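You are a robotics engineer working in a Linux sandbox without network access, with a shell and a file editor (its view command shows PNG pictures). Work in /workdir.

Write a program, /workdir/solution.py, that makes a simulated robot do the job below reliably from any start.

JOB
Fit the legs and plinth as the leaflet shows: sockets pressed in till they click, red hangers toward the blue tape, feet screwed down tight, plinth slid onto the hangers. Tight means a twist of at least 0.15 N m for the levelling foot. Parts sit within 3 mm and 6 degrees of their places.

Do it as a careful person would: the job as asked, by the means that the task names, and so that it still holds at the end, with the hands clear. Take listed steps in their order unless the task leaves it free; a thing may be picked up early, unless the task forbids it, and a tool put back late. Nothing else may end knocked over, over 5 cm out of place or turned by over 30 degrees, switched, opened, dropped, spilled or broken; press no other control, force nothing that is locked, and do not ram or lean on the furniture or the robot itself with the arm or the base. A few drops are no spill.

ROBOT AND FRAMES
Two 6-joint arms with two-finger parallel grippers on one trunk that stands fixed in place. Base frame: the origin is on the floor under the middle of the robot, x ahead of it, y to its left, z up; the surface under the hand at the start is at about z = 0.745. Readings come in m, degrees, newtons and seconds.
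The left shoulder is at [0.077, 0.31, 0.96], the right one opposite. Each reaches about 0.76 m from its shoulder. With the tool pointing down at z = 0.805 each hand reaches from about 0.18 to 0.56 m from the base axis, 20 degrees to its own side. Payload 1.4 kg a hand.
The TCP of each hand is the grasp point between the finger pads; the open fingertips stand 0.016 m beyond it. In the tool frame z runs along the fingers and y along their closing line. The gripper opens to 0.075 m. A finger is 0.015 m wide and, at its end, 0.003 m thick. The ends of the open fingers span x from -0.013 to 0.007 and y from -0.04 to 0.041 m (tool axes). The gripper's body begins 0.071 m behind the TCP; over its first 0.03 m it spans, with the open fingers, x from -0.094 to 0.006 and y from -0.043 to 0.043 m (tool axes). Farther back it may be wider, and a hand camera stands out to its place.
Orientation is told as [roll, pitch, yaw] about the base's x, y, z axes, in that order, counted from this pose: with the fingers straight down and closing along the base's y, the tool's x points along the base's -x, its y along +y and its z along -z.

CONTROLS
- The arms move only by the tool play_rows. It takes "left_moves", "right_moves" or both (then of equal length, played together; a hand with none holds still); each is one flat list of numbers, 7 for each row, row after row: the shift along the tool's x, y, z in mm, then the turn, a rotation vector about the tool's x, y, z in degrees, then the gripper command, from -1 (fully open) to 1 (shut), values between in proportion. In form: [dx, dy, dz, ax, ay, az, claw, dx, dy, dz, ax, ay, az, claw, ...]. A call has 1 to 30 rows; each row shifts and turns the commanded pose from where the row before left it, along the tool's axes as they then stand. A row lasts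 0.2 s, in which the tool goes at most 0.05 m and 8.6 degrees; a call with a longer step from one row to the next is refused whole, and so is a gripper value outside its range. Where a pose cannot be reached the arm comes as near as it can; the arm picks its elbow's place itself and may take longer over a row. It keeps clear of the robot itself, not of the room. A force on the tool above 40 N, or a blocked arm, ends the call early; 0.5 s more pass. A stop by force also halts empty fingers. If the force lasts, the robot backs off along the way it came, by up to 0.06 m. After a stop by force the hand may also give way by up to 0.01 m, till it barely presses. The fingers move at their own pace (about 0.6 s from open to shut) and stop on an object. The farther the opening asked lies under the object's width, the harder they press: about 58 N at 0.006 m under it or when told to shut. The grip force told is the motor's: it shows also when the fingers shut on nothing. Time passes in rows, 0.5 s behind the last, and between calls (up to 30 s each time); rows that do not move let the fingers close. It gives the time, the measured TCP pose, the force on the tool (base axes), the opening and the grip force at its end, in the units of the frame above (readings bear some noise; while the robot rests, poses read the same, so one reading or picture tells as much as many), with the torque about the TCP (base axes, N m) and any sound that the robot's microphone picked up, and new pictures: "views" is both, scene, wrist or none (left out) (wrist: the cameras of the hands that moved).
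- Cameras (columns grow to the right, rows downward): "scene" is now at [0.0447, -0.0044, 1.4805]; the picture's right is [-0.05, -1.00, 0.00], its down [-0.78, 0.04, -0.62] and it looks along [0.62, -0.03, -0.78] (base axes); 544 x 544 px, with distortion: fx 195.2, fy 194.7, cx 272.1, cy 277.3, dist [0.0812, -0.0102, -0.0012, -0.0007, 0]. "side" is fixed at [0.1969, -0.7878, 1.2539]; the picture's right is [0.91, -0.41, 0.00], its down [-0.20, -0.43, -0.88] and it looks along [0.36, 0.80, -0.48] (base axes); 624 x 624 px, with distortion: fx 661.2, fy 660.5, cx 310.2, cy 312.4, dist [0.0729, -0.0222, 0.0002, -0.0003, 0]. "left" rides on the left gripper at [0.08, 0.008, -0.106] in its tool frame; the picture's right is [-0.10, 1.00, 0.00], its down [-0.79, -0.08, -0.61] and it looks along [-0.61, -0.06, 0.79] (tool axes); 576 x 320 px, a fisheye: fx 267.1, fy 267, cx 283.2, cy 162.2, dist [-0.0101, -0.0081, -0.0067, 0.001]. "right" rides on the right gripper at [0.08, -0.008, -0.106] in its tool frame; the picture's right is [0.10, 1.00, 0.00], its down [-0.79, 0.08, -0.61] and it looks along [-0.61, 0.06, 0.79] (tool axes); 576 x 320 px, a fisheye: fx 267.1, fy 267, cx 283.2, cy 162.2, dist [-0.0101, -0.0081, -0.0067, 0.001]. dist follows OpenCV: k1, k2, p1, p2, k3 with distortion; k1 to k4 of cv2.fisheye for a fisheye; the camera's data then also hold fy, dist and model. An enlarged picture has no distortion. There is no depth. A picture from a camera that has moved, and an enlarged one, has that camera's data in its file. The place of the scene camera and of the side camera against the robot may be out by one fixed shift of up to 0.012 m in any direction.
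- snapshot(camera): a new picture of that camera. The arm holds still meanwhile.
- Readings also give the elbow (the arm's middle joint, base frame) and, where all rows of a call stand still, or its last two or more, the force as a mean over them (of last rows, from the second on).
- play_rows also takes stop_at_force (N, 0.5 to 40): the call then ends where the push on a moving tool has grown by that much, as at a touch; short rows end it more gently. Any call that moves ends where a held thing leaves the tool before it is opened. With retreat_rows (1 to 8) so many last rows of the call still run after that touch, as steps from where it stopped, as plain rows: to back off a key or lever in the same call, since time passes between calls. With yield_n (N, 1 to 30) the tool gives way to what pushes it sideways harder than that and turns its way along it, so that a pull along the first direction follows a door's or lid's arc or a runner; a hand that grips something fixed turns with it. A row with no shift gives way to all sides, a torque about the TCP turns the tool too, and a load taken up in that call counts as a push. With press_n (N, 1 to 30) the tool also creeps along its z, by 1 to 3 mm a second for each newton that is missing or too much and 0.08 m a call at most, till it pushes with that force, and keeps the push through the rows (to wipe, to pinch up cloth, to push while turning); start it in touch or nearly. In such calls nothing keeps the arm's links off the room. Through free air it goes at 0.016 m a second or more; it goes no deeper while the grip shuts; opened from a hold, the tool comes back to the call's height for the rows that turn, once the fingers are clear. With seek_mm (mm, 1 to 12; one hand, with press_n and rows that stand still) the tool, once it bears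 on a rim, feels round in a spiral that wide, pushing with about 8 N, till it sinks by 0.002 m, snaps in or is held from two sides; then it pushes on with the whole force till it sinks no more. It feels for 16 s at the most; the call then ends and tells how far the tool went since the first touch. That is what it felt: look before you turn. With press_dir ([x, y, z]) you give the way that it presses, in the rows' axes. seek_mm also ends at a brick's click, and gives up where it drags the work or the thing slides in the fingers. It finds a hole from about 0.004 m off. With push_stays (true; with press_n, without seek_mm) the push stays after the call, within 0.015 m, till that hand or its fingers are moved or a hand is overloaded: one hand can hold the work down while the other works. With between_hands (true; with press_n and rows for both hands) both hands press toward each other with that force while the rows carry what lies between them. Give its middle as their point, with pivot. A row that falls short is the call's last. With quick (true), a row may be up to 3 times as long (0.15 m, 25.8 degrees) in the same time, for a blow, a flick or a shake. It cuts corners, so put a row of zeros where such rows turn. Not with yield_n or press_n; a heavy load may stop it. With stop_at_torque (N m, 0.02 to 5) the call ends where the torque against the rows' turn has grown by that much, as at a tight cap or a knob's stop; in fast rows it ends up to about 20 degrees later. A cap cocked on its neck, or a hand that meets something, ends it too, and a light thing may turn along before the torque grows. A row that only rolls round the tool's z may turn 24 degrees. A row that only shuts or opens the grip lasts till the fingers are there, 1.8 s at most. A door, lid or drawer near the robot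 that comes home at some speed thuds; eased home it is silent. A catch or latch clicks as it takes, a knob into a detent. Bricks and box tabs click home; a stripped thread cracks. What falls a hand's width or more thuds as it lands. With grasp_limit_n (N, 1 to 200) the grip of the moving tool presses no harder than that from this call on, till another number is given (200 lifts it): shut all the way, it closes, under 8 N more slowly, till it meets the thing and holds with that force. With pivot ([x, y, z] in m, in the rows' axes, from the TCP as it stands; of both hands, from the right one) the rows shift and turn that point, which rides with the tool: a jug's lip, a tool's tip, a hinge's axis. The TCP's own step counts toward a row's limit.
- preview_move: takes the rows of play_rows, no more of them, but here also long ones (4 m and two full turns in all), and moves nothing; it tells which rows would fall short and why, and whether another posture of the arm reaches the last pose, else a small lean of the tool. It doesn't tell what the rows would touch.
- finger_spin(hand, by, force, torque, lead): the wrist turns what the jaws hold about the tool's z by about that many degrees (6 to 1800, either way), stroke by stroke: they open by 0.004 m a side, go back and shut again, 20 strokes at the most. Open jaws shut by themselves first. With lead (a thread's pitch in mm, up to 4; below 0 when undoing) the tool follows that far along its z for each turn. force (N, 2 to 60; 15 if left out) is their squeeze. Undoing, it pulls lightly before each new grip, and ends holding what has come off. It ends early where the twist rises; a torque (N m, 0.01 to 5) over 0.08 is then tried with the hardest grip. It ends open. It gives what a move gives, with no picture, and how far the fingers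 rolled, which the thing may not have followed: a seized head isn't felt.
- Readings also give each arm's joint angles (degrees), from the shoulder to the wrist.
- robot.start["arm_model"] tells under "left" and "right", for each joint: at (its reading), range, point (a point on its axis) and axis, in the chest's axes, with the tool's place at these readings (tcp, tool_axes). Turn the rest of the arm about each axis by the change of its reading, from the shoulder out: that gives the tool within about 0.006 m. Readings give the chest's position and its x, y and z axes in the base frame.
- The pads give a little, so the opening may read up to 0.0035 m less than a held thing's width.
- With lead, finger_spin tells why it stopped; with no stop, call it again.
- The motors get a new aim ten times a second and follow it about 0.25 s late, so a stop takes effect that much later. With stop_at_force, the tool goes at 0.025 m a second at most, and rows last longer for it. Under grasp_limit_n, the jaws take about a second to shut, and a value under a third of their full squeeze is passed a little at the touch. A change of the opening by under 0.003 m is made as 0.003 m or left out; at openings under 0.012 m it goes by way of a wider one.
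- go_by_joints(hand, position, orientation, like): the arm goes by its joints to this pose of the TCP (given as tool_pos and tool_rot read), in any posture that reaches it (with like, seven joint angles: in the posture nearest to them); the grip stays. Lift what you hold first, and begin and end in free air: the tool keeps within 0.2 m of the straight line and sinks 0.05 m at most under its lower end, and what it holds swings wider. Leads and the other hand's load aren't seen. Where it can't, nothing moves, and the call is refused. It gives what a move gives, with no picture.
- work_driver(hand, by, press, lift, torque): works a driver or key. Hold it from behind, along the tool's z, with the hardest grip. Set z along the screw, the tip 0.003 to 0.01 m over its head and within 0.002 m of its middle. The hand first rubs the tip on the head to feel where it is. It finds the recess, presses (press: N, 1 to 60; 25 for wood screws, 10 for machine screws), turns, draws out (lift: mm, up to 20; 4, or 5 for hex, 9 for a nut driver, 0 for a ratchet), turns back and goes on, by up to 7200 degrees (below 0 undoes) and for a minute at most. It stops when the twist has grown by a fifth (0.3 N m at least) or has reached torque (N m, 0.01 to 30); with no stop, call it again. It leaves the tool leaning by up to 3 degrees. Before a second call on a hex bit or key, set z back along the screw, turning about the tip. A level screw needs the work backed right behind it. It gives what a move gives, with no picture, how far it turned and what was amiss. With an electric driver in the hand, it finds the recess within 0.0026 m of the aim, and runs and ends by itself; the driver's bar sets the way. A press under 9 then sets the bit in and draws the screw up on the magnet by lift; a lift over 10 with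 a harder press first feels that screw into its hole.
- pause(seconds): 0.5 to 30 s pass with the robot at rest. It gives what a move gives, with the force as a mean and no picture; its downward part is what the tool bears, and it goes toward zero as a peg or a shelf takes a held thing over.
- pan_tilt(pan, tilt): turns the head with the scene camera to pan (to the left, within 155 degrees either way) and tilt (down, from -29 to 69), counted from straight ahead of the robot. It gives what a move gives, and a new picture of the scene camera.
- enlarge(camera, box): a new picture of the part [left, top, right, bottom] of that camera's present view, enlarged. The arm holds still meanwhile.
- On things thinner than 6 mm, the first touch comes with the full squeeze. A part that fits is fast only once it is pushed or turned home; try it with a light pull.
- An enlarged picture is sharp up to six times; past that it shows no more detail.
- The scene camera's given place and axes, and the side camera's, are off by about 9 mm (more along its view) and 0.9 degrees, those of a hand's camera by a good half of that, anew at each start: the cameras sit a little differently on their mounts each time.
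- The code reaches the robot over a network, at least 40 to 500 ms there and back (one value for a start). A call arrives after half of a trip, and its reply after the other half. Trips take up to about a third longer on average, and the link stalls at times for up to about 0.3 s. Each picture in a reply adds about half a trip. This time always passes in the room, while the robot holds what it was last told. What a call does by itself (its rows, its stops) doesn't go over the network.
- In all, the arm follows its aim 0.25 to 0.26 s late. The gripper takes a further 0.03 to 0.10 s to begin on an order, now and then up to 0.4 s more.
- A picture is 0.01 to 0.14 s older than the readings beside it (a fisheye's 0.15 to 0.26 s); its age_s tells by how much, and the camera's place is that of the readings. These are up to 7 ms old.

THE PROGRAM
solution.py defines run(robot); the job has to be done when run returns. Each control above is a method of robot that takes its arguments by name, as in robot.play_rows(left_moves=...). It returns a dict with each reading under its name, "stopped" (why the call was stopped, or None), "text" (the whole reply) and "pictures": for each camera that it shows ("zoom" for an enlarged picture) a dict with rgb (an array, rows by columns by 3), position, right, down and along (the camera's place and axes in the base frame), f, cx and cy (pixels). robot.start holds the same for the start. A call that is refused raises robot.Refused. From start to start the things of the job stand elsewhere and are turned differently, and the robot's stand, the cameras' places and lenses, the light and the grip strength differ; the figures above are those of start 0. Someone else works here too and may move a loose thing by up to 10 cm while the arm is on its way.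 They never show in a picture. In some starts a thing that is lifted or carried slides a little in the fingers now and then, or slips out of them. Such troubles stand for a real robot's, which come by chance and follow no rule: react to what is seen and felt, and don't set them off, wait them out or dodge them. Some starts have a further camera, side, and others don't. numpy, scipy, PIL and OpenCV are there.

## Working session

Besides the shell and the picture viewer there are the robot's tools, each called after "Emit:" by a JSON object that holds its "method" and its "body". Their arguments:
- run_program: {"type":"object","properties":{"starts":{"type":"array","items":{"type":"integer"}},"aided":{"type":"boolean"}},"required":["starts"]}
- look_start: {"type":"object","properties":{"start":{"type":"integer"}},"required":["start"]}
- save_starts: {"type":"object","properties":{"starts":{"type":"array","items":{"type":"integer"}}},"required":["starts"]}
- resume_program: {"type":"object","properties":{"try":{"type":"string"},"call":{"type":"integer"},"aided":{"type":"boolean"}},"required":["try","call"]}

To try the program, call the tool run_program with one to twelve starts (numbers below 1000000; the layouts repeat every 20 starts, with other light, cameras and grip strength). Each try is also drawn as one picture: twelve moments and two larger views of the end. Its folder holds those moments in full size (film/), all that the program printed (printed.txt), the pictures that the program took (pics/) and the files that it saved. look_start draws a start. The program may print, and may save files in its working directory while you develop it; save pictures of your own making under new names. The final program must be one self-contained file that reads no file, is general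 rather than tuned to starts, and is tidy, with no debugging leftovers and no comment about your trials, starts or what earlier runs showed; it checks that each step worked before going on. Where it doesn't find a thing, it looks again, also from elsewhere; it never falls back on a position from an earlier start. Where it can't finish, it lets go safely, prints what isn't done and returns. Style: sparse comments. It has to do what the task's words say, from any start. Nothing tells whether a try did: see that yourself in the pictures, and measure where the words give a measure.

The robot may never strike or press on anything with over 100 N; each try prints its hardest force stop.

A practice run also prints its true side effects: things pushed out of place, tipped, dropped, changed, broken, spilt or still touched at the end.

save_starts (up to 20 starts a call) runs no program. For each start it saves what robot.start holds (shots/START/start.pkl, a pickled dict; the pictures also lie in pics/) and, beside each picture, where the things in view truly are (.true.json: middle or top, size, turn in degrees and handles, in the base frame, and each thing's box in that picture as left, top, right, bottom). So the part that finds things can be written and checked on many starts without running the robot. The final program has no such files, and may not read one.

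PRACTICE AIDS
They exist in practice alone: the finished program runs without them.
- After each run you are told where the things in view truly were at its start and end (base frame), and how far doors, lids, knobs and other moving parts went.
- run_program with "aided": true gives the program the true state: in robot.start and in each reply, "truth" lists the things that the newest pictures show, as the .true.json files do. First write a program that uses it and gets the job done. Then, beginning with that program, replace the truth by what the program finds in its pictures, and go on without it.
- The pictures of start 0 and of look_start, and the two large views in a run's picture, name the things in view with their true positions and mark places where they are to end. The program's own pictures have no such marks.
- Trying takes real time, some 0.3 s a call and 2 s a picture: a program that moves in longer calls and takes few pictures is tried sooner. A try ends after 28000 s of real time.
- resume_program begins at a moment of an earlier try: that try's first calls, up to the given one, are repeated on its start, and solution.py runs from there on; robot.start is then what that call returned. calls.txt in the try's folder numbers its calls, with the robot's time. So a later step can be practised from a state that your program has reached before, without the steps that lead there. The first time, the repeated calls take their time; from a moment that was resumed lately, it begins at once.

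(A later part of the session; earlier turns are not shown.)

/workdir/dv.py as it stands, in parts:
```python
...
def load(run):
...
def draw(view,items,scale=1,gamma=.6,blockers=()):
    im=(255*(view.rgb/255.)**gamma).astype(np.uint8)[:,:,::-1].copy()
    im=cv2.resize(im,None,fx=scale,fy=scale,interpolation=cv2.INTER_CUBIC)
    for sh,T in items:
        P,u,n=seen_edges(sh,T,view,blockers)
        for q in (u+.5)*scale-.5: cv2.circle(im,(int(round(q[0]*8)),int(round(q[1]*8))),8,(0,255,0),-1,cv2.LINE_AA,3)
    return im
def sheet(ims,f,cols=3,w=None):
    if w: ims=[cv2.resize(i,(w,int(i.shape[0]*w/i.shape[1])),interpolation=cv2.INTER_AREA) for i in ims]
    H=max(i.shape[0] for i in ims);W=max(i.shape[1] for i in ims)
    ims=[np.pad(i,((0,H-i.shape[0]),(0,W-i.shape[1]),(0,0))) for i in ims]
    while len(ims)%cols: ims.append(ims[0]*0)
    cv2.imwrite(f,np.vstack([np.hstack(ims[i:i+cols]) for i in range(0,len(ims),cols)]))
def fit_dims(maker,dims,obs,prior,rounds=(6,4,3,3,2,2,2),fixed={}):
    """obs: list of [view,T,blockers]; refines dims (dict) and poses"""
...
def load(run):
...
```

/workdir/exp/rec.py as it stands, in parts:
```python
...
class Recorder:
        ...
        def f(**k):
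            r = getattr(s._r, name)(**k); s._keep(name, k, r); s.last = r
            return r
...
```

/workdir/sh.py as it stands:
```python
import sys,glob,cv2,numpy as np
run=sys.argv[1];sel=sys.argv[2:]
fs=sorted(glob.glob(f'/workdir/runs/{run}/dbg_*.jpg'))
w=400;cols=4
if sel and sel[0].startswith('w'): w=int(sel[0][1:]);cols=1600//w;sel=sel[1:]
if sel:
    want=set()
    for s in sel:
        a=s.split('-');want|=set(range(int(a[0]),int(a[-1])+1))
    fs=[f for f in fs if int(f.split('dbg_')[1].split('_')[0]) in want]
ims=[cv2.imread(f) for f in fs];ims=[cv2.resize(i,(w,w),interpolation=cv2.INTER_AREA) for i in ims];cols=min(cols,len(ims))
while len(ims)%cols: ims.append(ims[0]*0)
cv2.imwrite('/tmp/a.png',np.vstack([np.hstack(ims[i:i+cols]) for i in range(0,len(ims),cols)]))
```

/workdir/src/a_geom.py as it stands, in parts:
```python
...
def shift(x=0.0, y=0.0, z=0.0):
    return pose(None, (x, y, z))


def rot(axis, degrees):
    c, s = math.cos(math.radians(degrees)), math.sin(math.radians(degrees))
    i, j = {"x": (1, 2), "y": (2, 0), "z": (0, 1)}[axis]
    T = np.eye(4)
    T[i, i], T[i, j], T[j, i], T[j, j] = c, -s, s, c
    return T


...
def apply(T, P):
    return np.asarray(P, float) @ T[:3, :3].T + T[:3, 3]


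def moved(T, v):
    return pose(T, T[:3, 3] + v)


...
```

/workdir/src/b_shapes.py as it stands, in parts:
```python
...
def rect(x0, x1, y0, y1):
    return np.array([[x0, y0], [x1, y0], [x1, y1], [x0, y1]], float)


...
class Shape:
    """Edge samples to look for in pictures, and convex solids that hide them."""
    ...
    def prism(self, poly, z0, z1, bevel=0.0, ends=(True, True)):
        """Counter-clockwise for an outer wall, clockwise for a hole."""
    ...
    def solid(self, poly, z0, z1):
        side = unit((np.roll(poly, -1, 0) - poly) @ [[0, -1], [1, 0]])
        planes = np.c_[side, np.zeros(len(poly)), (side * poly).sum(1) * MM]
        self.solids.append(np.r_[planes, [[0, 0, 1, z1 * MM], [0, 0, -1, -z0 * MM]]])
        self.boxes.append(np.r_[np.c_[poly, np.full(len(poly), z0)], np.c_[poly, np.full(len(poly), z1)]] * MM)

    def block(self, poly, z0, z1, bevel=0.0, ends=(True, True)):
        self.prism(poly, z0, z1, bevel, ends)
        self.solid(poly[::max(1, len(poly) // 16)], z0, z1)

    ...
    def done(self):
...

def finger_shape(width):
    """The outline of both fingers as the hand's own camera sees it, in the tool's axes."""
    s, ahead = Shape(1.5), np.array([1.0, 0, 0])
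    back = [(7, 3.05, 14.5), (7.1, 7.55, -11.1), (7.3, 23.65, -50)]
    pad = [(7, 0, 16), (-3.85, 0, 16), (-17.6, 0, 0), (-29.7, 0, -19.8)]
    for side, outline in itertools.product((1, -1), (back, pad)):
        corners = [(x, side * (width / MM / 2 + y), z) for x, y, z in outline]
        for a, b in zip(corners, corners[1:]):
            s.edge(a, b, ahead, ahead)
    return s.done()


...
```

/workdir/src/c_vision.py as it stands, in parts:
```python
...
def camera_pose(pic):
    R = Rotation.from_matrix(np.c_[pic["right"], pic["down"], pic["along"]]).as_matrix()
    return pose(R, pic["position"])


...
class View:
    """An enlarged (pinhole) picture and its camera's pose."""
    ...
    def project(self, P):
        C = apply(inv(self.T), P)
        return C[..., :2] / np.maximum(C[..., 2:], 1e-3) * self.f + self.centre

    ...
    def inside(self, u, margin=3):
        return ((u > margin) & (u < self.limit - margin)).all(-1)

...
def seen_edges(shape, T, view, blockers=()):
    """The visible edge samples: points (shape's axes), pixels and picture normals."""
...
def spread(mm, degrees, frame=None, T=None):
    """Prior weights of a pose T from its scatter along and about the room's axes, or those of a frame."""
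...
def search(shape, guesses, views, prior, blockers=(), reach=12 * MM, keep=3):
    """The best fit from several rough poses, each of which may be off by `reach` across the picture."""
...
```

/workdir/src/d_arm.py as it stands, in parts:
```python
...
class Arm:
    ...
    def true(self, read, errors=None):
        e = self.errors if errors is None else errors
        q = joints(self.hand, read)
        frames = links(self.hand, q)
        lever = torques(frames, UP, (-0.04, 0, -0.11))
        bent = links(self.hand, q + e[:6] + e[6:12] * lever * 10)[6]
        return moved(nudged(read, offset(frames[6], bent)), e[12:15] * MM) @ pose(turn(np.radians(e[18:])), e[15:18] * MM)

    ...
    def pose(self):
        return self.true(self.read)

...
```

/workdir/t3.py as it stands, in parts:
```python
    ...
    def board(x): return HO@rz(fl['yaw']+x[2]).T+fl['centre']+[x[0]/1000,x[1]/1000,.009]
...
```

Emit:
{"method": "run_program", "body": {"starts": [10,18,6], "aided": true}}

```text
start 10: the program ran to its end; ended at 844 s after 618 calls; force stops 0; side effects: none; picture: runs/013_start10/film.png
truly, at the start (base frame, m): upturned unit floor middle [0.458, -0.012, 0.765], turned -89.0 degrees; square leg post middle [0.484, 0.444, 0.784], turned 122.0 degrees; square leg post middle [0.328, 0.44, 0.784], turned -74.0 degrees; square leg post middle [0.308, 0.3, 0.793], turned -4.0 degrees; square leg post middle [0.339, 0.259, 0.793], turned -78.0 degrees; plinth hanger middle [0.378, -0.195, 0.762], turned -142.0 degrees; plinth hanger middle [0.371, -0.268, 0.762], turned 111.0 degrees; short plinth middle [0.45, -0.393, 0.798], turned -179.0 degrees; knock in leg socket middle [0.573, 0.355, 0.772], turned -105.0 degrees; knock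 in leg socket middle [0.565, 0.245, 0.772], turned -13.0 degrees; knock in leg socket middle [0.458, 0.332, 0.772], turned 68.0 degrees; knock in leg socket middle [0.419, 0.178, 0.773], turned 57.0 degrees; levelling foot middle [0.562, -0.182, 0.769], turned -172.0 degrees; levelling foot middle [0.55, -0.253, 0.768], turned 45.0 degrees; levelling foot middle [0.467, -0.212, 0.769], turned -89.0 degrees; levelling foot middle [0.443, -0.313, 0.769], turned -86.0 degrees
truly, at the end (base frame, m): upturned unit floor middle [0.452, -0.004, 0.765], turned -90.0 degrees; square leg post middle [0.497, 0.441, 0.758], turned 118.0 degrees; square leg post middle [0.328, 0.44, 0.784], turned -74.0 degrees; square leg post middle [0.308, 0.3, 0.793], turned -4.0 degrees; square leg post middle [0.339, 0.259, 0.793], turned -78.0 degrees; plinth hanger middle [0.378, -0.195, 0.762], turned -142.0 degrees; plinth hanger middle [0.371, -0.268, 0.762], turned 111.0 degrees; short plinth middle [0.45, -0.393, 0.798], turned -179.0 degrees; knock in leg socket middle [0.573, 0.355, 0.772], turned -105.0 degrees; knock in leg socket middle [0.565, 0.245, 0.772], turned -13.0 degrees; knock in leg socket middle [0.458, 0.333, 0.772], turned 68.0 degrees; knock in leg socket middle [0.374, 0.073, 0.792], turned -86.0 degrees; levelling foot middle [0.562, -0.182, 0.769], turned -172.0 degrees; levelling foot middle [0.55, -0.253, 0.768], turned 45.0 degrees; levelling foot middle [0.467, -0.212, 0.769], turned -89.0 degrees; levelling foot middle [0.443, -0.314, 0.769], turned -86.0 degrees

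start 18: the program ran to its end; ended at 907 s after 615 calls; force stops 0; side effects: legset post1 on the floor; picture: runs/013_start18/film.png
truly, at the start (base frame, m): upturned unit floor middle [0.473, -0.005, 0.765], turned -91.0 degrees; square leg post middle [0.339, 0.39, 0.793], turned 134.0 degrees; square leg post middle [0.39, 0.442, 0.784], turned 133.0 degrees; square leg post middle [0.586, 0.393, 0.793], turned 164.0 degrees; square leg post middle [0.304, -0.033, 0.793], turned 73.0 degrees; plinth hanger middle [0.295, 0.027, 0.76], turned -155.0 degrees; plinth hanger middle [0.342, -0.32, 0.762], turned -159.0 degrees; short plinth middle [0.45, -0.386, 0.798], turned 179.0 degrees; knock in leg socket middle [0.56, 0.303, 0.773], turned -91.0 degrees; knock in leg socket middle [0.373, 0.207, 0.772], turned -159.0 degrees; knock in leg socket middle [0.379, 0.291, 0.772], turned 0.0 degrees; knock in leg socket middle [0.501, 0.392, 0.772], turned -25.0 degrees; levelling foot middle [0.554, -0.207, 0.769], turned -91.0 degrees; levelling foot middle [0.598, -0.319, 0.768], turned 149.0 degrees; levelling foot middle [0.474, -0.206, 0.769], turned -91.0 degrees; levelling foot middle [0.511, -0.33, 0.768], turned 158.0 degrees
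truly, at the end (base frame, m): upturned unit floor middle [0.467, -0.009, 0.765], turned -89.0 degrees; square leg post middle [0.339, 0.389, 0.793], turned 134.0 degrees; square leg post middle [0.326, 0.305, 0.013], turned -23.0 degrees; square leg post middle [0.586, 0.393, 0.793], turned 164.0 degrees; square leg post middle [0.304, -0.033, 0.793], turned 73.0 degrees; plinth hanger middle [0.281, 0.022, 0.758], turned -139.0 degrees; plinth hanger middle [0.343, -0.32, 0.762], turned -159.0 degrees; short plinth middle [0.45, -0.386, 0.798], turned 179.0 degrees; knock in leg socket middle [0.56, 0.302, 0.773], turned -91.0 degrees; knock in leg socket middle [0.273, 0.074, 0.767], turned -89.0 degrees; knock in leg socket middle [0.379, 0.29, 0.772], turned 0.0 degrees; knock in leg socket middle [0.501, 0.392, 0.772], turned -25.0 degrees; levelling foot middle [0.554, -0.208, 0.769], turned -91.0 degrees; levelling foot middle [0.599, -0.32, 0.768], turned 149.0 degrees; levelling foot middle [0.474, -0.206, 0.769], turned -91.0 degrees; levelling foot middle [0.511, -0.331, 0.768], turned 158.0 degrees

start 6: the program ran to its end; ended at 966 s after 611 calls; force stops 0; side effects: legset socket0 on the floor; picture: runs/013_start6/film.png
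truly, at the start (base frame, m): upturned unit floor middle [0.456, 0.079, 0.765], turned -91.0 degrees; square leg post middle [0.519, 0.409, 0.793], turned -2.0 degrees; square leg post middle [0.307, 0.121, 0.793], turned -178.0 degrees; square leg post middle [0.389, 0.351, 0.793], turned -37.0 degrees; square leg post middle [0.341, 0.316, 0.793], turned 16.0 degrees; plinth hanger middle [0.407, -0.14, 0.762], turned -150.0 degrees; plinth hanger middle [0.377, -0.21, 0.762], turned -94.0 degrees; short plinth middle [0.435, -0.302, 0.798], turned 179.0 degrees; knock in leg socket middle [0.459, 0.467, 0.772], turned 39.0 degrees; knock in leg socket middle [0.283, 0.218, 0.768], turned 81.0 degrees; knock in leg socket middle [0.295, 0.449, 0.772], turned -61.0 degrees; knock in leg socket middle [0.552, 0.464, 0.772], turned -100.0 degrees; levelling foot middle [0.571, -0.136, 0.769], turned 34.0 degrees; levelling foot middle [0.537, -0.203, 0.769], turned -91.0 degrees; levelling foot middle [0.484, -0.138, 0.769], turned -80.0 degrees; levelling foot middle [0.475, -0.249, 0.768], turned -105.0 degrees
truly, at the end (base frame, m): upturned unit floor middle [0.451, 0.081, 0.765], turned -91.0 degrees; square leg post middle [0.519, 0.409, 0.793], turned -2.0 degrees; square leg post middle [0.302, 0.12, 0.793], turned -168.0 degrees; square leg post middle [0.312, 0.154, 0.793], turned -108.0 degrees; square leg post middle [0.341, 0.316, 0.793], turned 18.0 degrees; plinth hanger middle [0.407, -0.141, 0.762], turned -150.0 degrees; plinth hanger middle [0.377, -0.21, 0.762], turned -94.0 degrees; short plinth middle [0.435, -0.302, 0.798], turned 179.0 degrees; knock in leg socket middle [0.844, 1.23, 0.018], turned 93.0 degrees; knock in leg socket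 middle [0.283, 0.218, 0.768], turned 81.0 degrees; knock in leg socket middle [0.295, 0.449, 0.772], turned -61.0 degrees; knock in leg socket middle [0.552, 0.464, 0.772], turned -100.0 degrees; levelling foot middle [0.572, -0.136, 0.769], turned 34.0 degrees; levelling foot middle [0.537, -0.203, 0.769], turned -91.0 degrees; levelling foot middle [0.484, -0.138, 0.769], turned -80.0 degrees; levelling foot middle [0.475, -0.249, 0.768], turned -105.0 degrees
```

```bash
cd /workdir; for s in 10 18 6; do echo == $s; grep -E "TRIAL|choose|LOST|pushed|seated|Error|^\(" runs/013_start$s/log.txt | sed -E 's/ +/ /g' | cut -c1-260 | head -19; done
```

```text
== 10
choose socket (0, 10, np.float64(37.476148395928064))
TRIAL socket spiral [ 0. -0.] z -2.1 -4.1 -5.6 xy [0.07 0.37] 
TRIAL socket corner [ 0. -0.] z 0.1 -3.8 xy [-0.52 2.78] 
TRIAL socket rock [-0. -0.] z 1.3 2.2 2.2 xy [ 5.86 -2.58] 
TRIAL socket spiral [-0.9 1.8] z -1.3 -1.1 -1.5 xy [-0.79 2.62] 
TRIAL socket corner [ 1.7 -1.1] z -1.0 -5.7 xy [-0.26 -0.64] 
TRIAL socket rock [-1.7 1.1] z -0.8 -5.4 -5.2 xy [-1.14 0.12] 
TRIAL socket spiral [2.4 1.8] z -1.0 -1.0 -0.9 xy [2.06 2.7 ] 
TRIAL socket corner [-3. 0.4] z 1.5 -5.1 xy [ 0.14 -0.88] 
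TRIAL socket rock [-2.9 0.6] z -1.2 -5.3 -5.4 xy [-2.28 -1.34] 
TRIAL socket seek [ 1.9 -0.6] z 0.5 -0.8 xy [4.25 4.02] ['the left tool went since the first touch: [0.0024, 0.0028, -0.0007]'] 
pushed [] [-0.82 8.4 -1.6 -0.05 2.35 -0.51]
TRIAL socket seek [-1.1 -1.7] z -2.9 -1.5 xy [-4.52 -2.3 ] ['the left tool went since the first touch: [-0.0004, -0.0004, 0.0011]'] 
pushed [] [-9.74 1.96 -0.59 3.4 1.05 0.64]
TRIAL socket seek [-1.7 -1. ] z -2.4 -0.9 xy [-5.48 -2.98] ['the left tool went since the first touch: [-0.0006, -0.0014, 0.0009]'] 
pushed [] [-10.41 0.96 -0.5 3.25 2.24 0.03]
TRIAL socket seek [-1.2 -1.6] z -1.9 -0.9 xy [-4.82 -3. ] ['the left tool went since the first touch: [-0.0001, 0.0002, 0.0008]'] 
pushed [] [-10.07 0.38 0.86 0.39 -1.05 -0.22]
seated socket 19 0.22 221 [ 2.93 -5.05 -5.97 -0.72 1.55 -0.21]
== 18
choose socket (90, 10, np.float64(38.82964428880399))
TRIAL socket spiral [ 0. -0.] z 7.4 7.3 7.5 xy [ 2.41 -0.37] 
TRIAL socket corner [-0. -0.] z 7.9 6.1 xy [-0.35 0.85] 
TRIAL socket rock [0. 0.] z 6.3 7.2 6.4 xy [ 0.87 -1.28] 
TRIAL socket spiral [1.9 0.7] z 6.3 6.5 6.7 xy [ 3.64 -0.56] 
TRIAL socket corner [-2. 0.1] z 7.6 5.8 xy [-3.17 0.78] 
TRIAL socket rock [-1.2 1.6] z 7.1 7.8 7.3 xy [1.2 0.34] 
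TRIAL socket spiral [-2.7 -1.4] z 6.4 6.4 6.5 xy [-0.49 -1.94] 
TRIAL socket corner [-1.4 2.7] z 6.8 5.3 xy [-2.3 3.3] 
TRIAL socket rock [ 3. -0.5] z 6.2 7.3 6.3 xy [ 3.06 -1.52] 
TRIAL socket seek [0.8 1.8] z 6.0 6.8 xy [-1.29 -2.77] ['the left tool went since the first touch: [-0.0009, -0.0006, 0.0003]'] 
pushed [] [ 0.25 -2.74 17.22 -0.26 -0.73 0.98]
TRIAL socket seek [ 1.6 -1.2] z 5.5 6.8 xy [-4.58 0.2 ] ['the left tool went since the first touch: [-0.0016, -0.0003, 0.0007]'] 
pushed [] [-3.11 0.38 16.96 0.02 -0.06 2.46]
TRIAL socket seek [-1.4 -1.4] z 5.1 6.3 xy [-6.23 -0.38] ['the left tool went since the first touch: [-0.0007, -0.0004, 0.0003]'] 
pushed [] [-5.74 -0.34 16.47 0.44 0.2 2.03]
TRIAL socket seek [-2. -0.1] z 5.4 6.6 xy [-5.36 1.37] ['the left tool went since the first touch: [-0.0006, -0.0001, 0.0002]'] 
pushed [] [-4.95 1.17 16.94 -0.12 0.92 2.22]
seated socket 19 0.95 237 [-2.07 6.3 7.43 1.07 0.79 1.22]
== 6
choose socket (0, 10, np.float64(37.701437764608926))
TRIAL socket spiral [-0. -0.] z -1.7 -2.0 -6.1 xy [-1.18 0.47] 
TRIAL socket corner [-0. -0.] z 0.3 -5.6 xy [-0.49 -1.81] 
TRIAL socket rock [0. 0.] z -3.1 -6.1 -6.9 xy [-2.55 -0.88] 
TRIAL socket spiral [-1.2 1.6] z -6.5 -6.4 -7.3 xy [-3.83 3.91] 
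TRIAL socket corner [1.5 1.3] z -1.6 -7.6 xy [ 3.46 -1.65] 
TRIAL socket rock [-1.6 1.1] z -6.1 -8.1 -8.2 xy [-5.05 4.59] 
TRIAL socket spiral [-2.9 -0.8] z -5.4 -5.4 -5.5 xy [-8.8 2.04] 
TRIAL socket corner [-2.4 -1.8] z -2.1 -6.3 xy [ 0.94 -5.03] 
TRIAL socket rock [0. 3.] z -6.0 -7.2 -6.5 xy [-3.61 5.11] 
TRIAL socket seek [-2. -0.2] z -6.0 -6.7 xy [-8.38 -0.29] ['the left tool went since the first touch: [-0.0001, -0.0015, 0.0005]'] 
pushed [] [-17.13 -1.25 -6.85 2.35 2.45 0.56]
TRIAL socket seek [-1.1 1.7] z -6.8 -7.3 xy [-6.54 -3.31] ['the left tool went since the first touch: [0.0, -0.0016, 0.0002]'] 
pushed [] [-15.81 -4.17 -7.33 1.82 2.34 -0.13]
TRIAL socket seek [-1.4 -1.5] z -7.7 -8.3 xy [-10.35 -5.05] ['the left tool went since the first touch: [0.0, -0.0013, 0.0002]'] 
pushed [] [-19.23 -6. -7.87 1.6 3.14 0.01]
TRIAL socket seek [ 0.2 -2. ] z -7.7 -8.1 xy [-9.9 -5.17] ['the left tool went since the first touch: [-0.0001, -0.0014, 0.0002]'] 
pushed [] [-18.57 -5.98 -8.18 1.6 3.1 0.16]
seated socket 19 0.29 236 [ 0.22 1.65 -0.41 -0.18 -0.6 1.25]
```

```bash
cd /workdir; for s in 10 18 6; do grep -E "in hand|target|width" runs/013_start$s/log.txt | sed -E 's/ +/ /g' | cut -c1-130 | head -13; echo; done; python3 sh.py 013_start10 w260 3-8; cp /tmp/a.png /tmp/b1.png;  python3 sh.py 013_start18 w260 3-8; cp /tmp/a.png /tmp/b2.png; python3 sh.py 013_start6 w260 3-5 8 12 18; python3 -c "
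import cv2,numpy as np
cv2.imwrite('/tmp/a.png',np.vstack([cv2.imread(f) for f in ['/tmp/b1.png','/tmp/b2.png','/tmp/a.png']]))"
```

```text
 width 48.8 48.2
 in hand 0.89 213 [ 0.43 0.11 -2.16 1.44 0.95 -0.5 ]
 target 3 1.0 59 [-0.05 -0.71 -0.41 0.01 0.02 -0.22] part off [ 2.34 0.26 40.02 0.78 1.44 0.63]
 in hand 0.89 213 [ 0.18 0.01 -0.31 0.68 -0.05 0.37]
 target 4 0.98 53 [-0.58 0.2 -0.28 0.03 0.08 0.05] part off [ 0.33 0.2 21.21 -0.12 0.45 -0.62]
 in hand 0.91 213 [-0.01 0. 0.01 0.07 -0.02 0.02]
 target 5 0.48 57 [ 0.31 -0.2 -2.48 0. -0.13 -0.16] part off [-0.66 0.56 25.1 -0.04 0.34 0.17]
 in hand 0.9 213 [-0.02 0.01 0.02 -0.04 0.02 -0.04]
 target 6 0.44 55 [0.2 1.5 0.11 0.01 0.11 0.14] part off [-1.27 -0.58 22.3 0.27 0.01 -0.07]
 in hand 0.95 212 [-0.26 -0.29 0.2 -0.23 -0.53 -0.08]
 target 7 0.97 58 [-2.12 0.84 2.61 0.06 -0.11 -0.19] part off [ 3.06 -1.73 34.88 -0.41 -0.2 0.23]
 in hand 0.92 213 [ 0.26 0.27 -0.32 0.21 0.11 -0.02]
 target 8 0.96 50 [-0.24 0.98 0.39 0.07 0.11 -0.08] part off [ 0.78 -0.86 19.99 0.11 0.22 -0.17]

 width 33.6 55.3
 in hand 0.71 196 [ 5.26 -1.02 0.01 0.06 2.37 -0.3 ]
 target 3 1.0 86 [ 0.3 0.45 -1.83 0.17 0.05 -0.08] part off [-5.86 -0.01 36.75 -0.37 2.03 0.62]
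 in hand 0.7 199 [ 1.13 -0.17 -1.27 -0. 0.6 0.33]
 target 4 1.0 76 [-0.62 -1.15 0.56 -0.05 -0.07 -0.08] part off [-0.71 0.72 21.55 0.17 0.69 -0.26]
 in hand 0.71 199 [ 0.05 -0.09 -0.04 0.02 0.09 0.09]
 target 5 0.99 79 [0.26 0.1 0.62 0.05 0.05 0.03] part off [ 0.1 -0.25 21.7 -0.08 0.13 -0.13]
 in hand 0.72 199 [ 0.03 -0.05 -0.02 0.06 0.05 0.08]
 target 6 1.0 83 [ 0.48 0.92 0.31 -0.01 0.06 0.2 ] part off [-0.09 -0.66 22.38 -0.21 0.02 -0.44]
 in hand 0.68 200 [ 0.03 0.11 0.09 -0.38 0.15 -0.22]
 target 7 1.0 79 [-0.53 -1.3 -0.16 0.1 -0.01 -0.25] part off [ 0.78 1.01 35.08 0.21 0.07 0.55]
 in hand 0.69 199 [-0.04 0. -0.05 0.22 -0.09 0.13]
 target 8 1.0 75 [ 0.02 0.22 0.02 -0.04 -0.07 0.04] part off [-0.41 -0.17 20.6 0.06 0.05 -0.37]

 width 33.2 51.9
 in hand 0.84 187 [ 0.29 0.3 0.62 -0.14 0.61 0.32]
 target 3 1.0 58 [-0.48 -1.72 -0.65 -0.43 0.34 -0.03] part off [ 2.43 1.61 37.34 0.88 -0.67 -0.09]
 in hand 0.85 187 [ 0.1 -0.02 -0.12 -0. 0.05 0.1 ]
 target 4 0.98 49 [ 0.27 0.93 -0.01 -0.08 0.39 0.04] part off [-0.25 -0.4 21.17 0.34 -0.36 -0.18]
 in hand 0.88 187 [-0.04 -0.04 0.03 0. -0.04 0.07]
 target 5 1.0 57 [-0.1 1.65 0.34 -0.04 0.11 -0.02] part off [ 3.2 -2.61 24.19 -0.42 -1. -0.04]
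 in hand 0.87 188 [ 0.06 0.04 -0.04 -0.11 0.05 -0.16]
 target 6 1.0 52 [ 0.32 -1.17 -0.48 -0.04 -0.02 -0.08] part off [ 1.28 0.72 23.29 -0.01 -0.2 0.22]
 in hand 0.87 188 [-0.02 0.1 0.03 -0.12 -0.02 -0.09]
 target 7 0.49 55 [ 1.89 -2.36 5.15 0.03 0.06 -0.11] part off [-2.8 2.41 29.96 -0.04 0.03 0.28]
 in hand 0.88 187 [-0.01 -0.13 -0.02 0.17 0.02 0.14]
 target 8 0.43 48 [-2.6 -0.81 0.67 -0.05 0.02 -0.03] part off [ 2.98 1. 22.32 0.02 0.05 -0.04]
```

View /tmp/a.png

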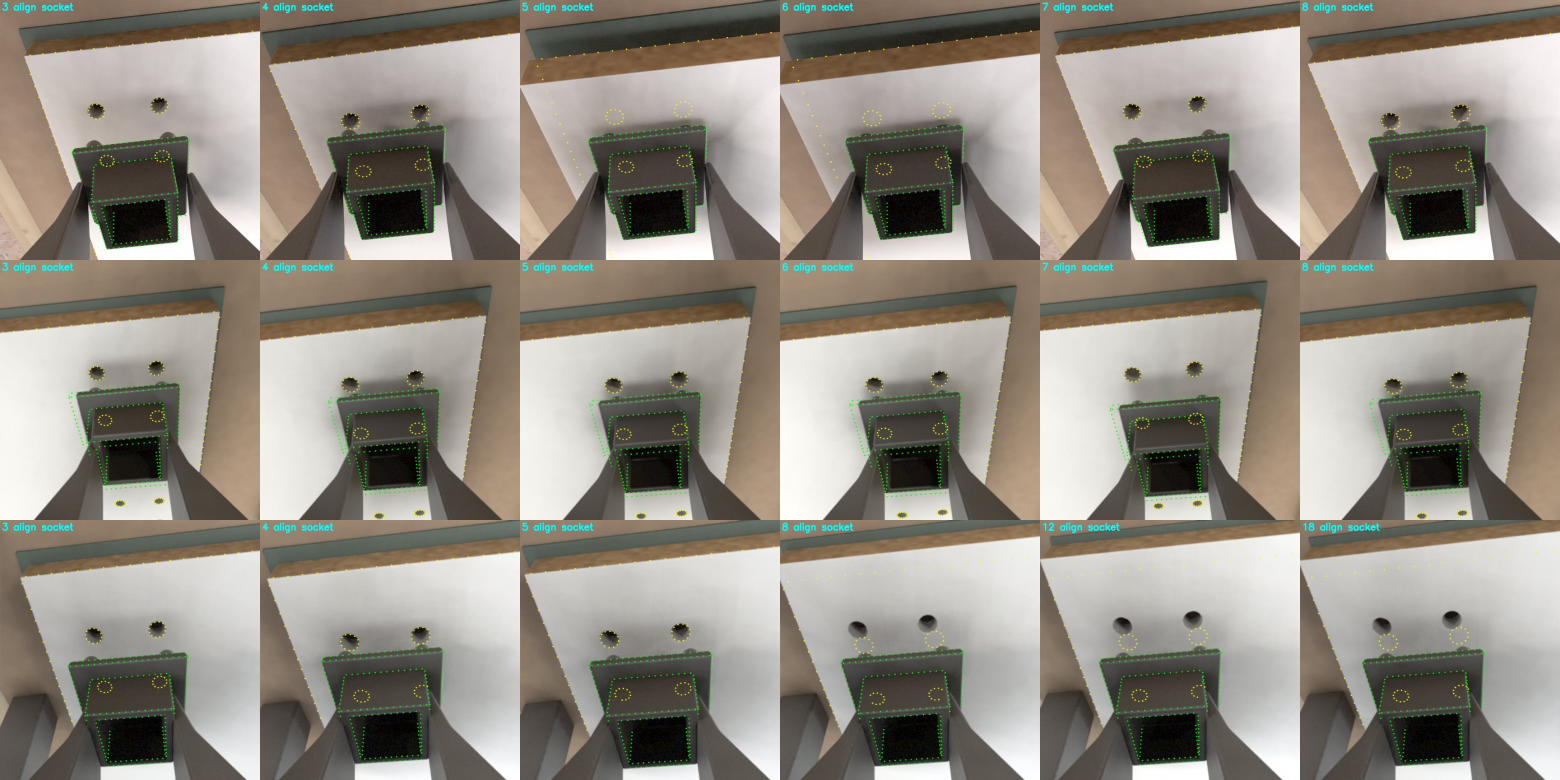

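```bash
cd /workdir
python3 - <<'E'
from dv import *
r=load('005_start1');print([(i,x.get('call'),list(x.get('pictures',{}))) for i,x in enumerate(r)][:14])
p=r[6]['pictures']['zoom'];print(p['rgb'].shape,p['f'])
ims=[(255*(p['rgb']/255.)**.6).astype(np.uint8)[:,:,::-1]]
r=load('007_start33');print([(i,x.get('tag'),x.get('args')) for i,x in enumerate(r)][:14])
ims+=[x['pictures']['zoom']['rgb'][:,:,::-1] for x in r if x.get('tag')=='tile'][:8]
sheet(ims,'/tmp/a.png',3,520)
E
```

```text
[(0, None, ['side']), (1, None, ['zoom']), (2, None, ['zoom']), (3, None, ['zoom']), (4, None, ['zoom']), (5, None, ['zoom']), (6, None, ['zoom']), (7, None, ['zoom']), (8, None, ['zoom']), (9, None, ['zoom']), (10, None, ['zoom'])]
(624, 624, 3) 2607.3
[(0, 'scene', None), (1, 'tile', None), (2, 'tile', None), (3, 'tile', None), (4, 'tile', None), (5, 'tile', None), (6, 'tile', None), (7, 'tile', None), (8, 'tile', None), (9, 'tile', None), (10, 'tile', None)]
```

View /tmp/a.png

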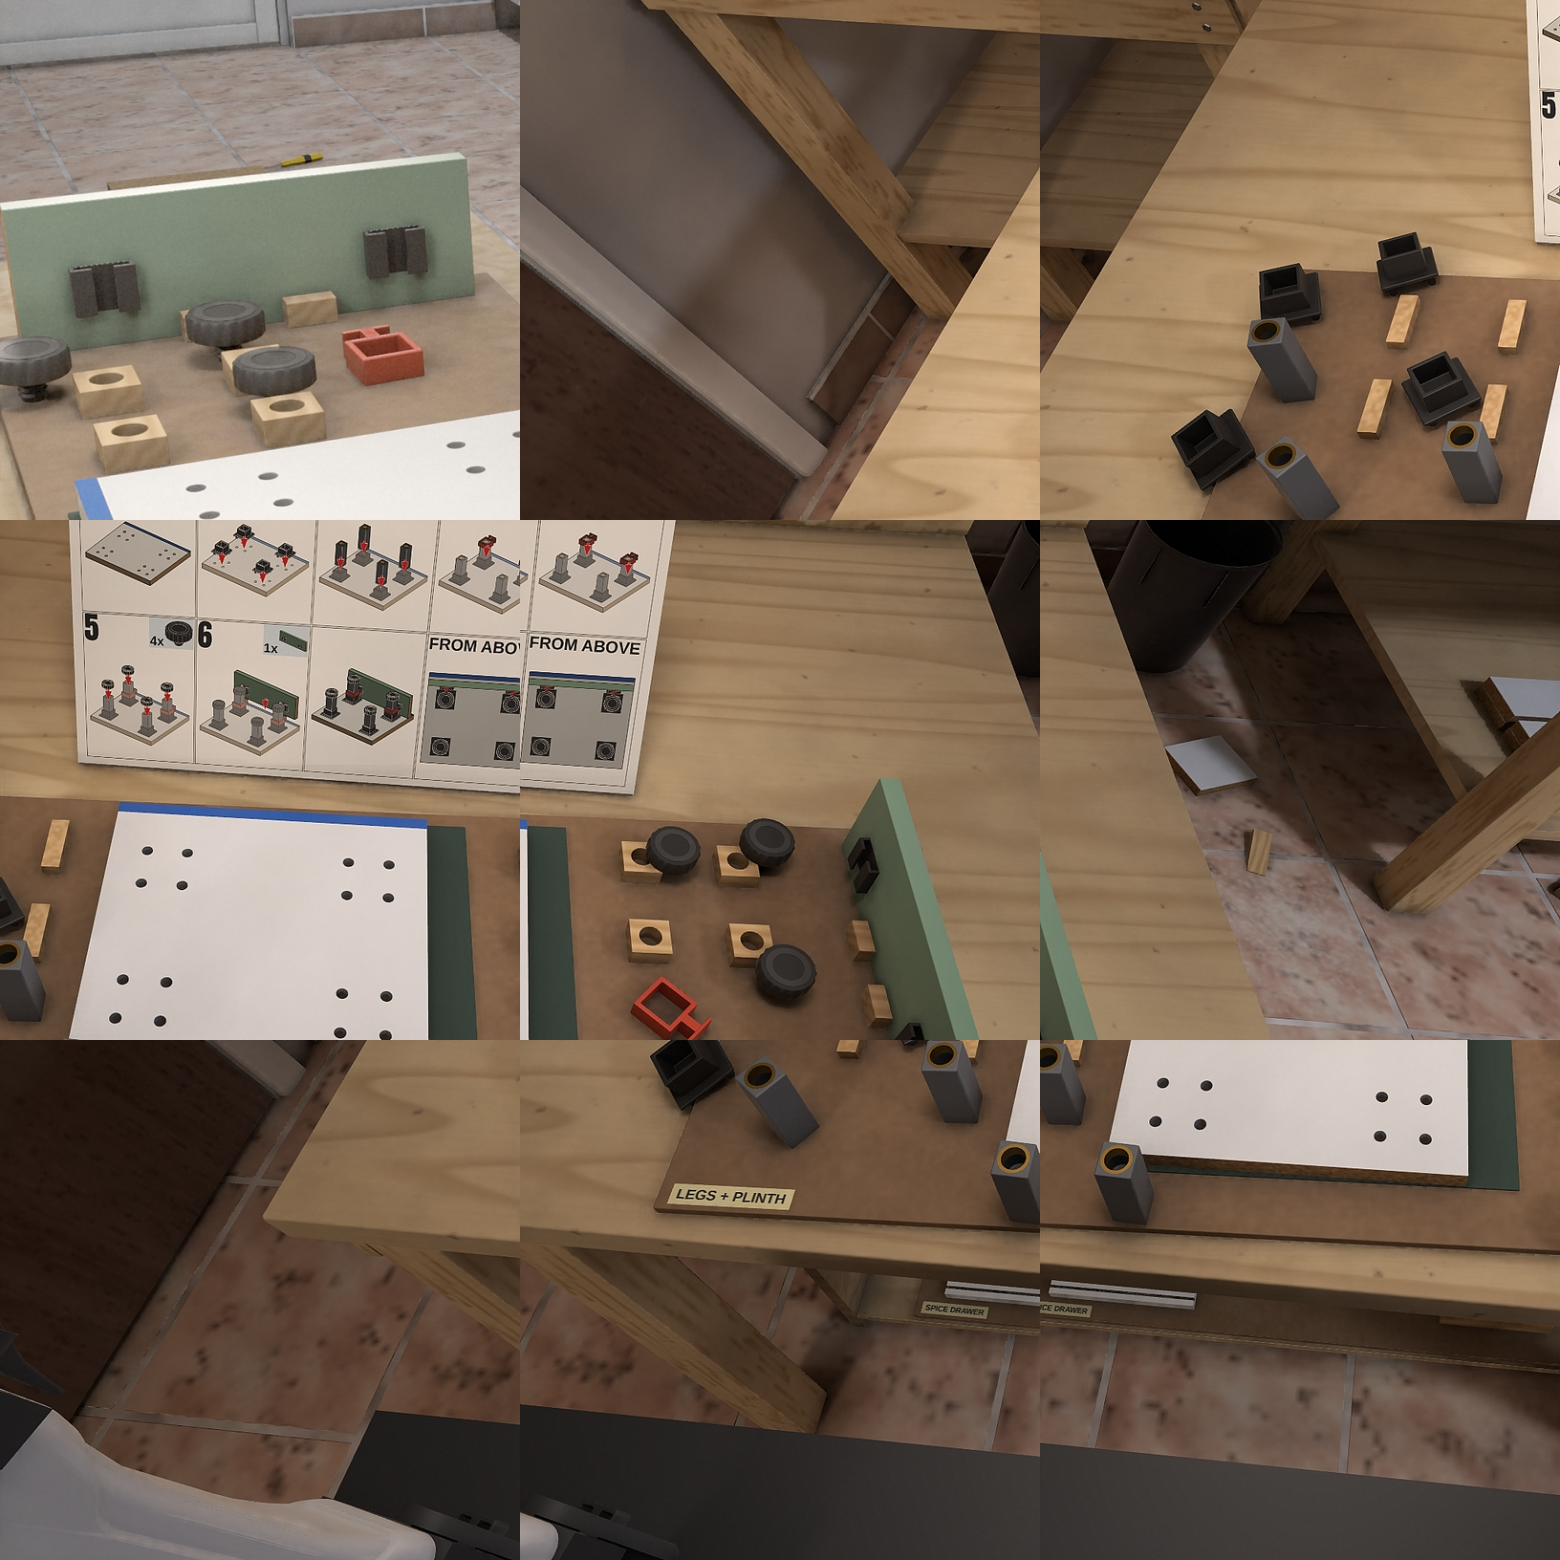

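```bash
cd /workdir; python3 - <<'E'
from dv import *
r=load('005_start1');p=r[6]['pictures']['zoom'];g=lambda a,k=.45:(255*(a/255.)**k).astype(np.uint8)[:,:,::-1]
up=lambda a:cv2.resize(a,(500,500),interpolation=cv2.INTER_CUBIC)
ims=[up(g(p['rgb'][295:395,75:175])),up(g(p['rgb'][255:355,425:525]))]
for run in['007_start33','006_start26','006_start30','007_start38']:
    r=load(run);t=[t for t in r[0]['truth'] if 'short' in t['name']][0];T=pose(rot('z',t['yaw']),t['centre'])
    best=None
    for x in r[1:]:
        if x.get('tag')!='tile':continue
        p=x['pictures']['zoom'];v=View(p,camera_pose(p))
        u=v.project(apply(T,[-.085,-.01,0]))
        if v.inside(u,50): best=(p,u)
    if best:
        p,u=best;u=u.astype(int);ims.append(up(g(p['rgb'][u[1]-50:u[1]+50,u[0]-50:u[0]+50])))
    print(t)
sheet(ims,'/tmp/a.png',3)
E
```

```text
{'name': 'short plinth', 'centre': [0.509, -0.334, 0.798], 'size': [0.268, 0.024, 0.088], 'yaw': -178.0, 'tilt': 0, 'foot_top_z': [0.754, 0.842]}
{'name': 'short plinth', 'centre': [0.435, -0.302, 0.798], 'size': [0.268, 0.024, 0.088], 'yaw': 179.0, 'tilt': 0, 'foot_top_z': [0.754, 0.842]}
{'name': 'short plinth', 'centre': [0.45, -0.393, 0.798], 'size': [0.268, 0.024, 0.088], 'yaw': -179.0, 'tilt': 0, 'foot_top_z': [0.754, 0.842]}
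{'name': 'short plinth', 'centre': [0.45, -0.386, 0.798], 'size': [0.268, 0.024, 0.088], 'yaw': 179.0, 'tilt': 0, 'foot_top_z': [0.754, 0.842]}
```

View /tmp/a.png

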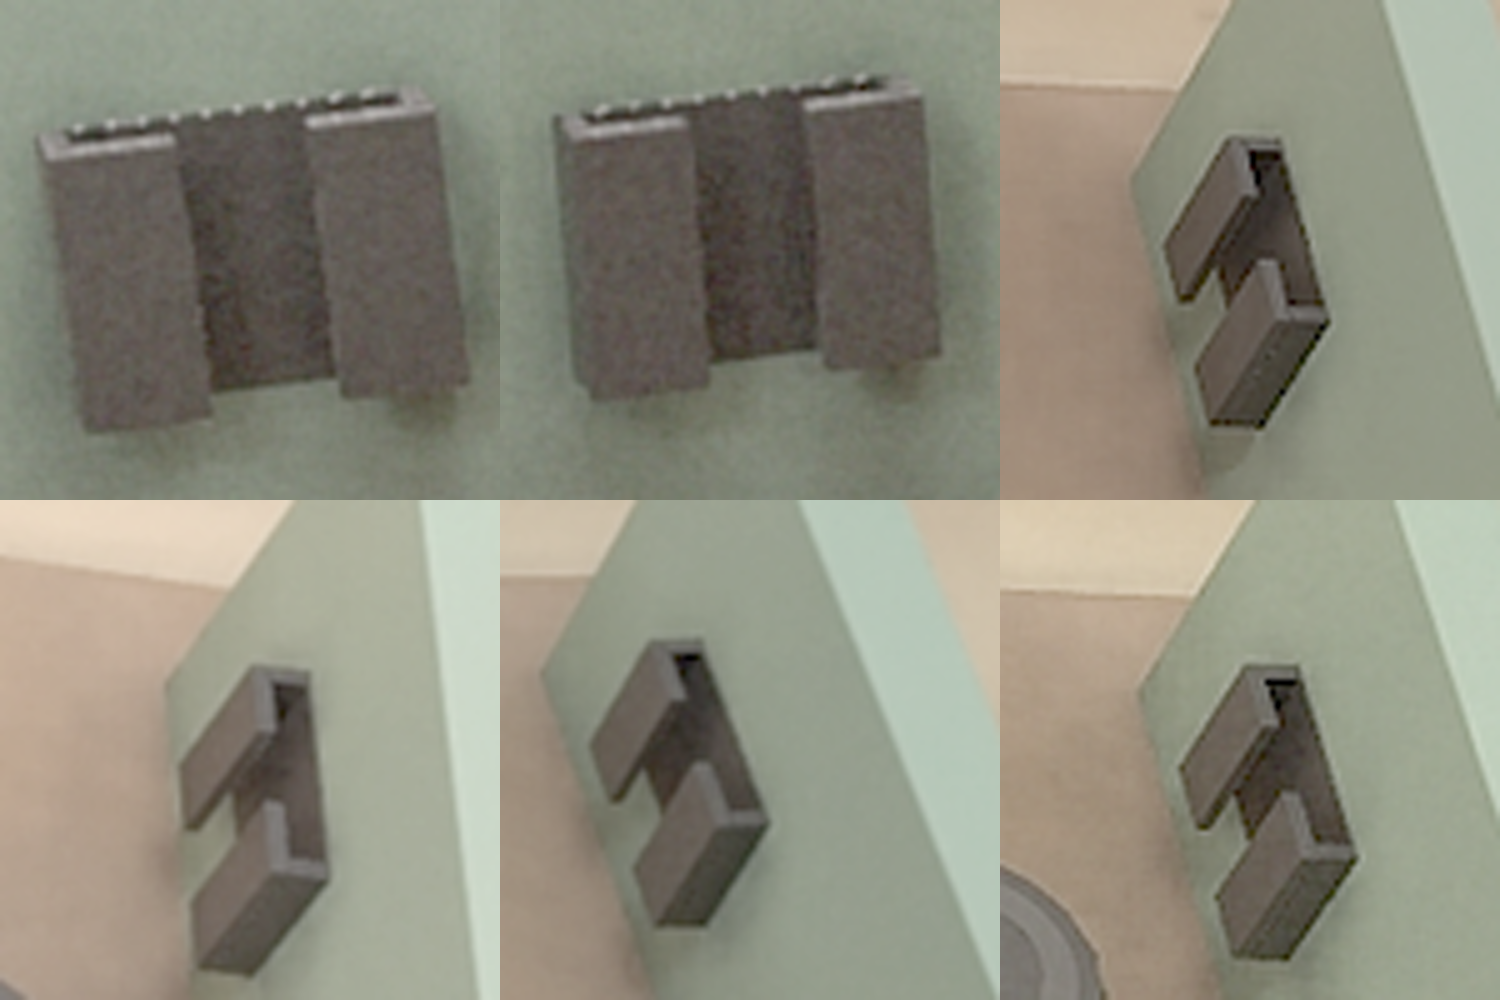

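```bash
cd /workdir; python3 - <<'E'
s=open('src/b_shapes.py').read()
s=s.replace('''def finger_shape(width):''','''def plinth_shape(length=268.0, thick=16.0, high=88.0, apart=85.0, half=17.5, inner=15.0, gap=6.0, deep=8.0, slot=5.5,
                 low=20.0, top=46.0):
    s = Shape(4)
    s.block(rect(-length / 2, length / 2, 0, thick), 0, high)
    s.step = 2
    for x, side in itertools.product((apart, -apart), (1, -1)):
        hook = np.array([(half, 0), (inner, 0), (inner, -slot), (gap, -slot), (gap, -deep), (half, -deep)])
        s.prism((hook * [side, 1] + [x, 0])[::side], low, top)
        s.solid(rect(*sorted((x + side * gap, x + side * half)), -deep, -slot), low, top)
        s.solid(rect(*sorted((x + side * inner, x + side * half)), -deep, 2), low, top)
    return s.done()


def finger_shape(width):''')
open('src/b_shapes.py','w').write(s)
E
cat > t16.py <<'E'
from dv import *
sh=plinth_shape();obs=[];ims=[]
def add(p,T):
    v=View(p,camera_pose(p));f=search(sh,[moved(T,v.T[:3,2]*d)@rot('z',y) for y in(-2,0,2) for d in(-.01,0,.01)],[v],spread(20,2),reach=.03)
    print(f.support,f.count)
    if f.support>.5: obs.append([v,f.T,()])
r=load('005_start1');t=[t for t in json.load(open(glob.glob('shots/1/pics/*scene.true.json')[0]))if 'short' in t['name']][0] if 0 else None
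for run in['007_start33','006_start26','006_start30','007_start38','006_start21','006_start22','006_start20']:
    r=load(run);t=[t for t in r[0]['truth'] if 'short' in t['name']][0];T=pose(rot('z',t['yaw']),t['centre'])@shift(0,-.004,-.044)
    if run=='006_start21': add(load('005_start1')[6]['pictures']['zoom'],T)
    ps=[x['pictures']['zoom'] for x in r[1:] if x.get('tag')=='tile']
    add(max(ps,key=lambda p:len(seen_edges(sh,T,View(p,camera_pose(p)))[0])),T)
d=fit_dims(plinth_shape,dict(thick=16,high=88,apart=85,half=17.5,inner=15,gap=6,deep=8,slot=5.5,low=20,top=46),obs,spread(20,2),rounds=(9,7,5,4,3,3,2,2,2))
sh=plinth_shape(**d);sheet([draw(v,[(sh,T)],1.3) for v,T,_ in obs[3:5]],'/tmp/a.png',2)
E
python3 t16.py
```

```text
0.8453616499900818 368
0.8754106163978577 290
0.7773541212081909 466
0.8540021181106567 372
0.8294448852539062 536
0.836954653263092 464
0.8530354499816895 519
0.8405609726905823 508
{'thick': 15.93, 'high': 88.32, 'apart': 85.28, 'half': 17.79, 'inner': 15.32, 'gap': 6.12, 'deep': 8.32, 'slot': 5.79, 'low': 22.44, 'top': 50.02} sd [0.0599 0.1493 0.0505 0.0413 0.0913 0.0477 0.0618 0.0877 0.1435 0.1543] support [0.88 0.89 0.89 0.89 0.91 0.88 0.9  0.89]
```

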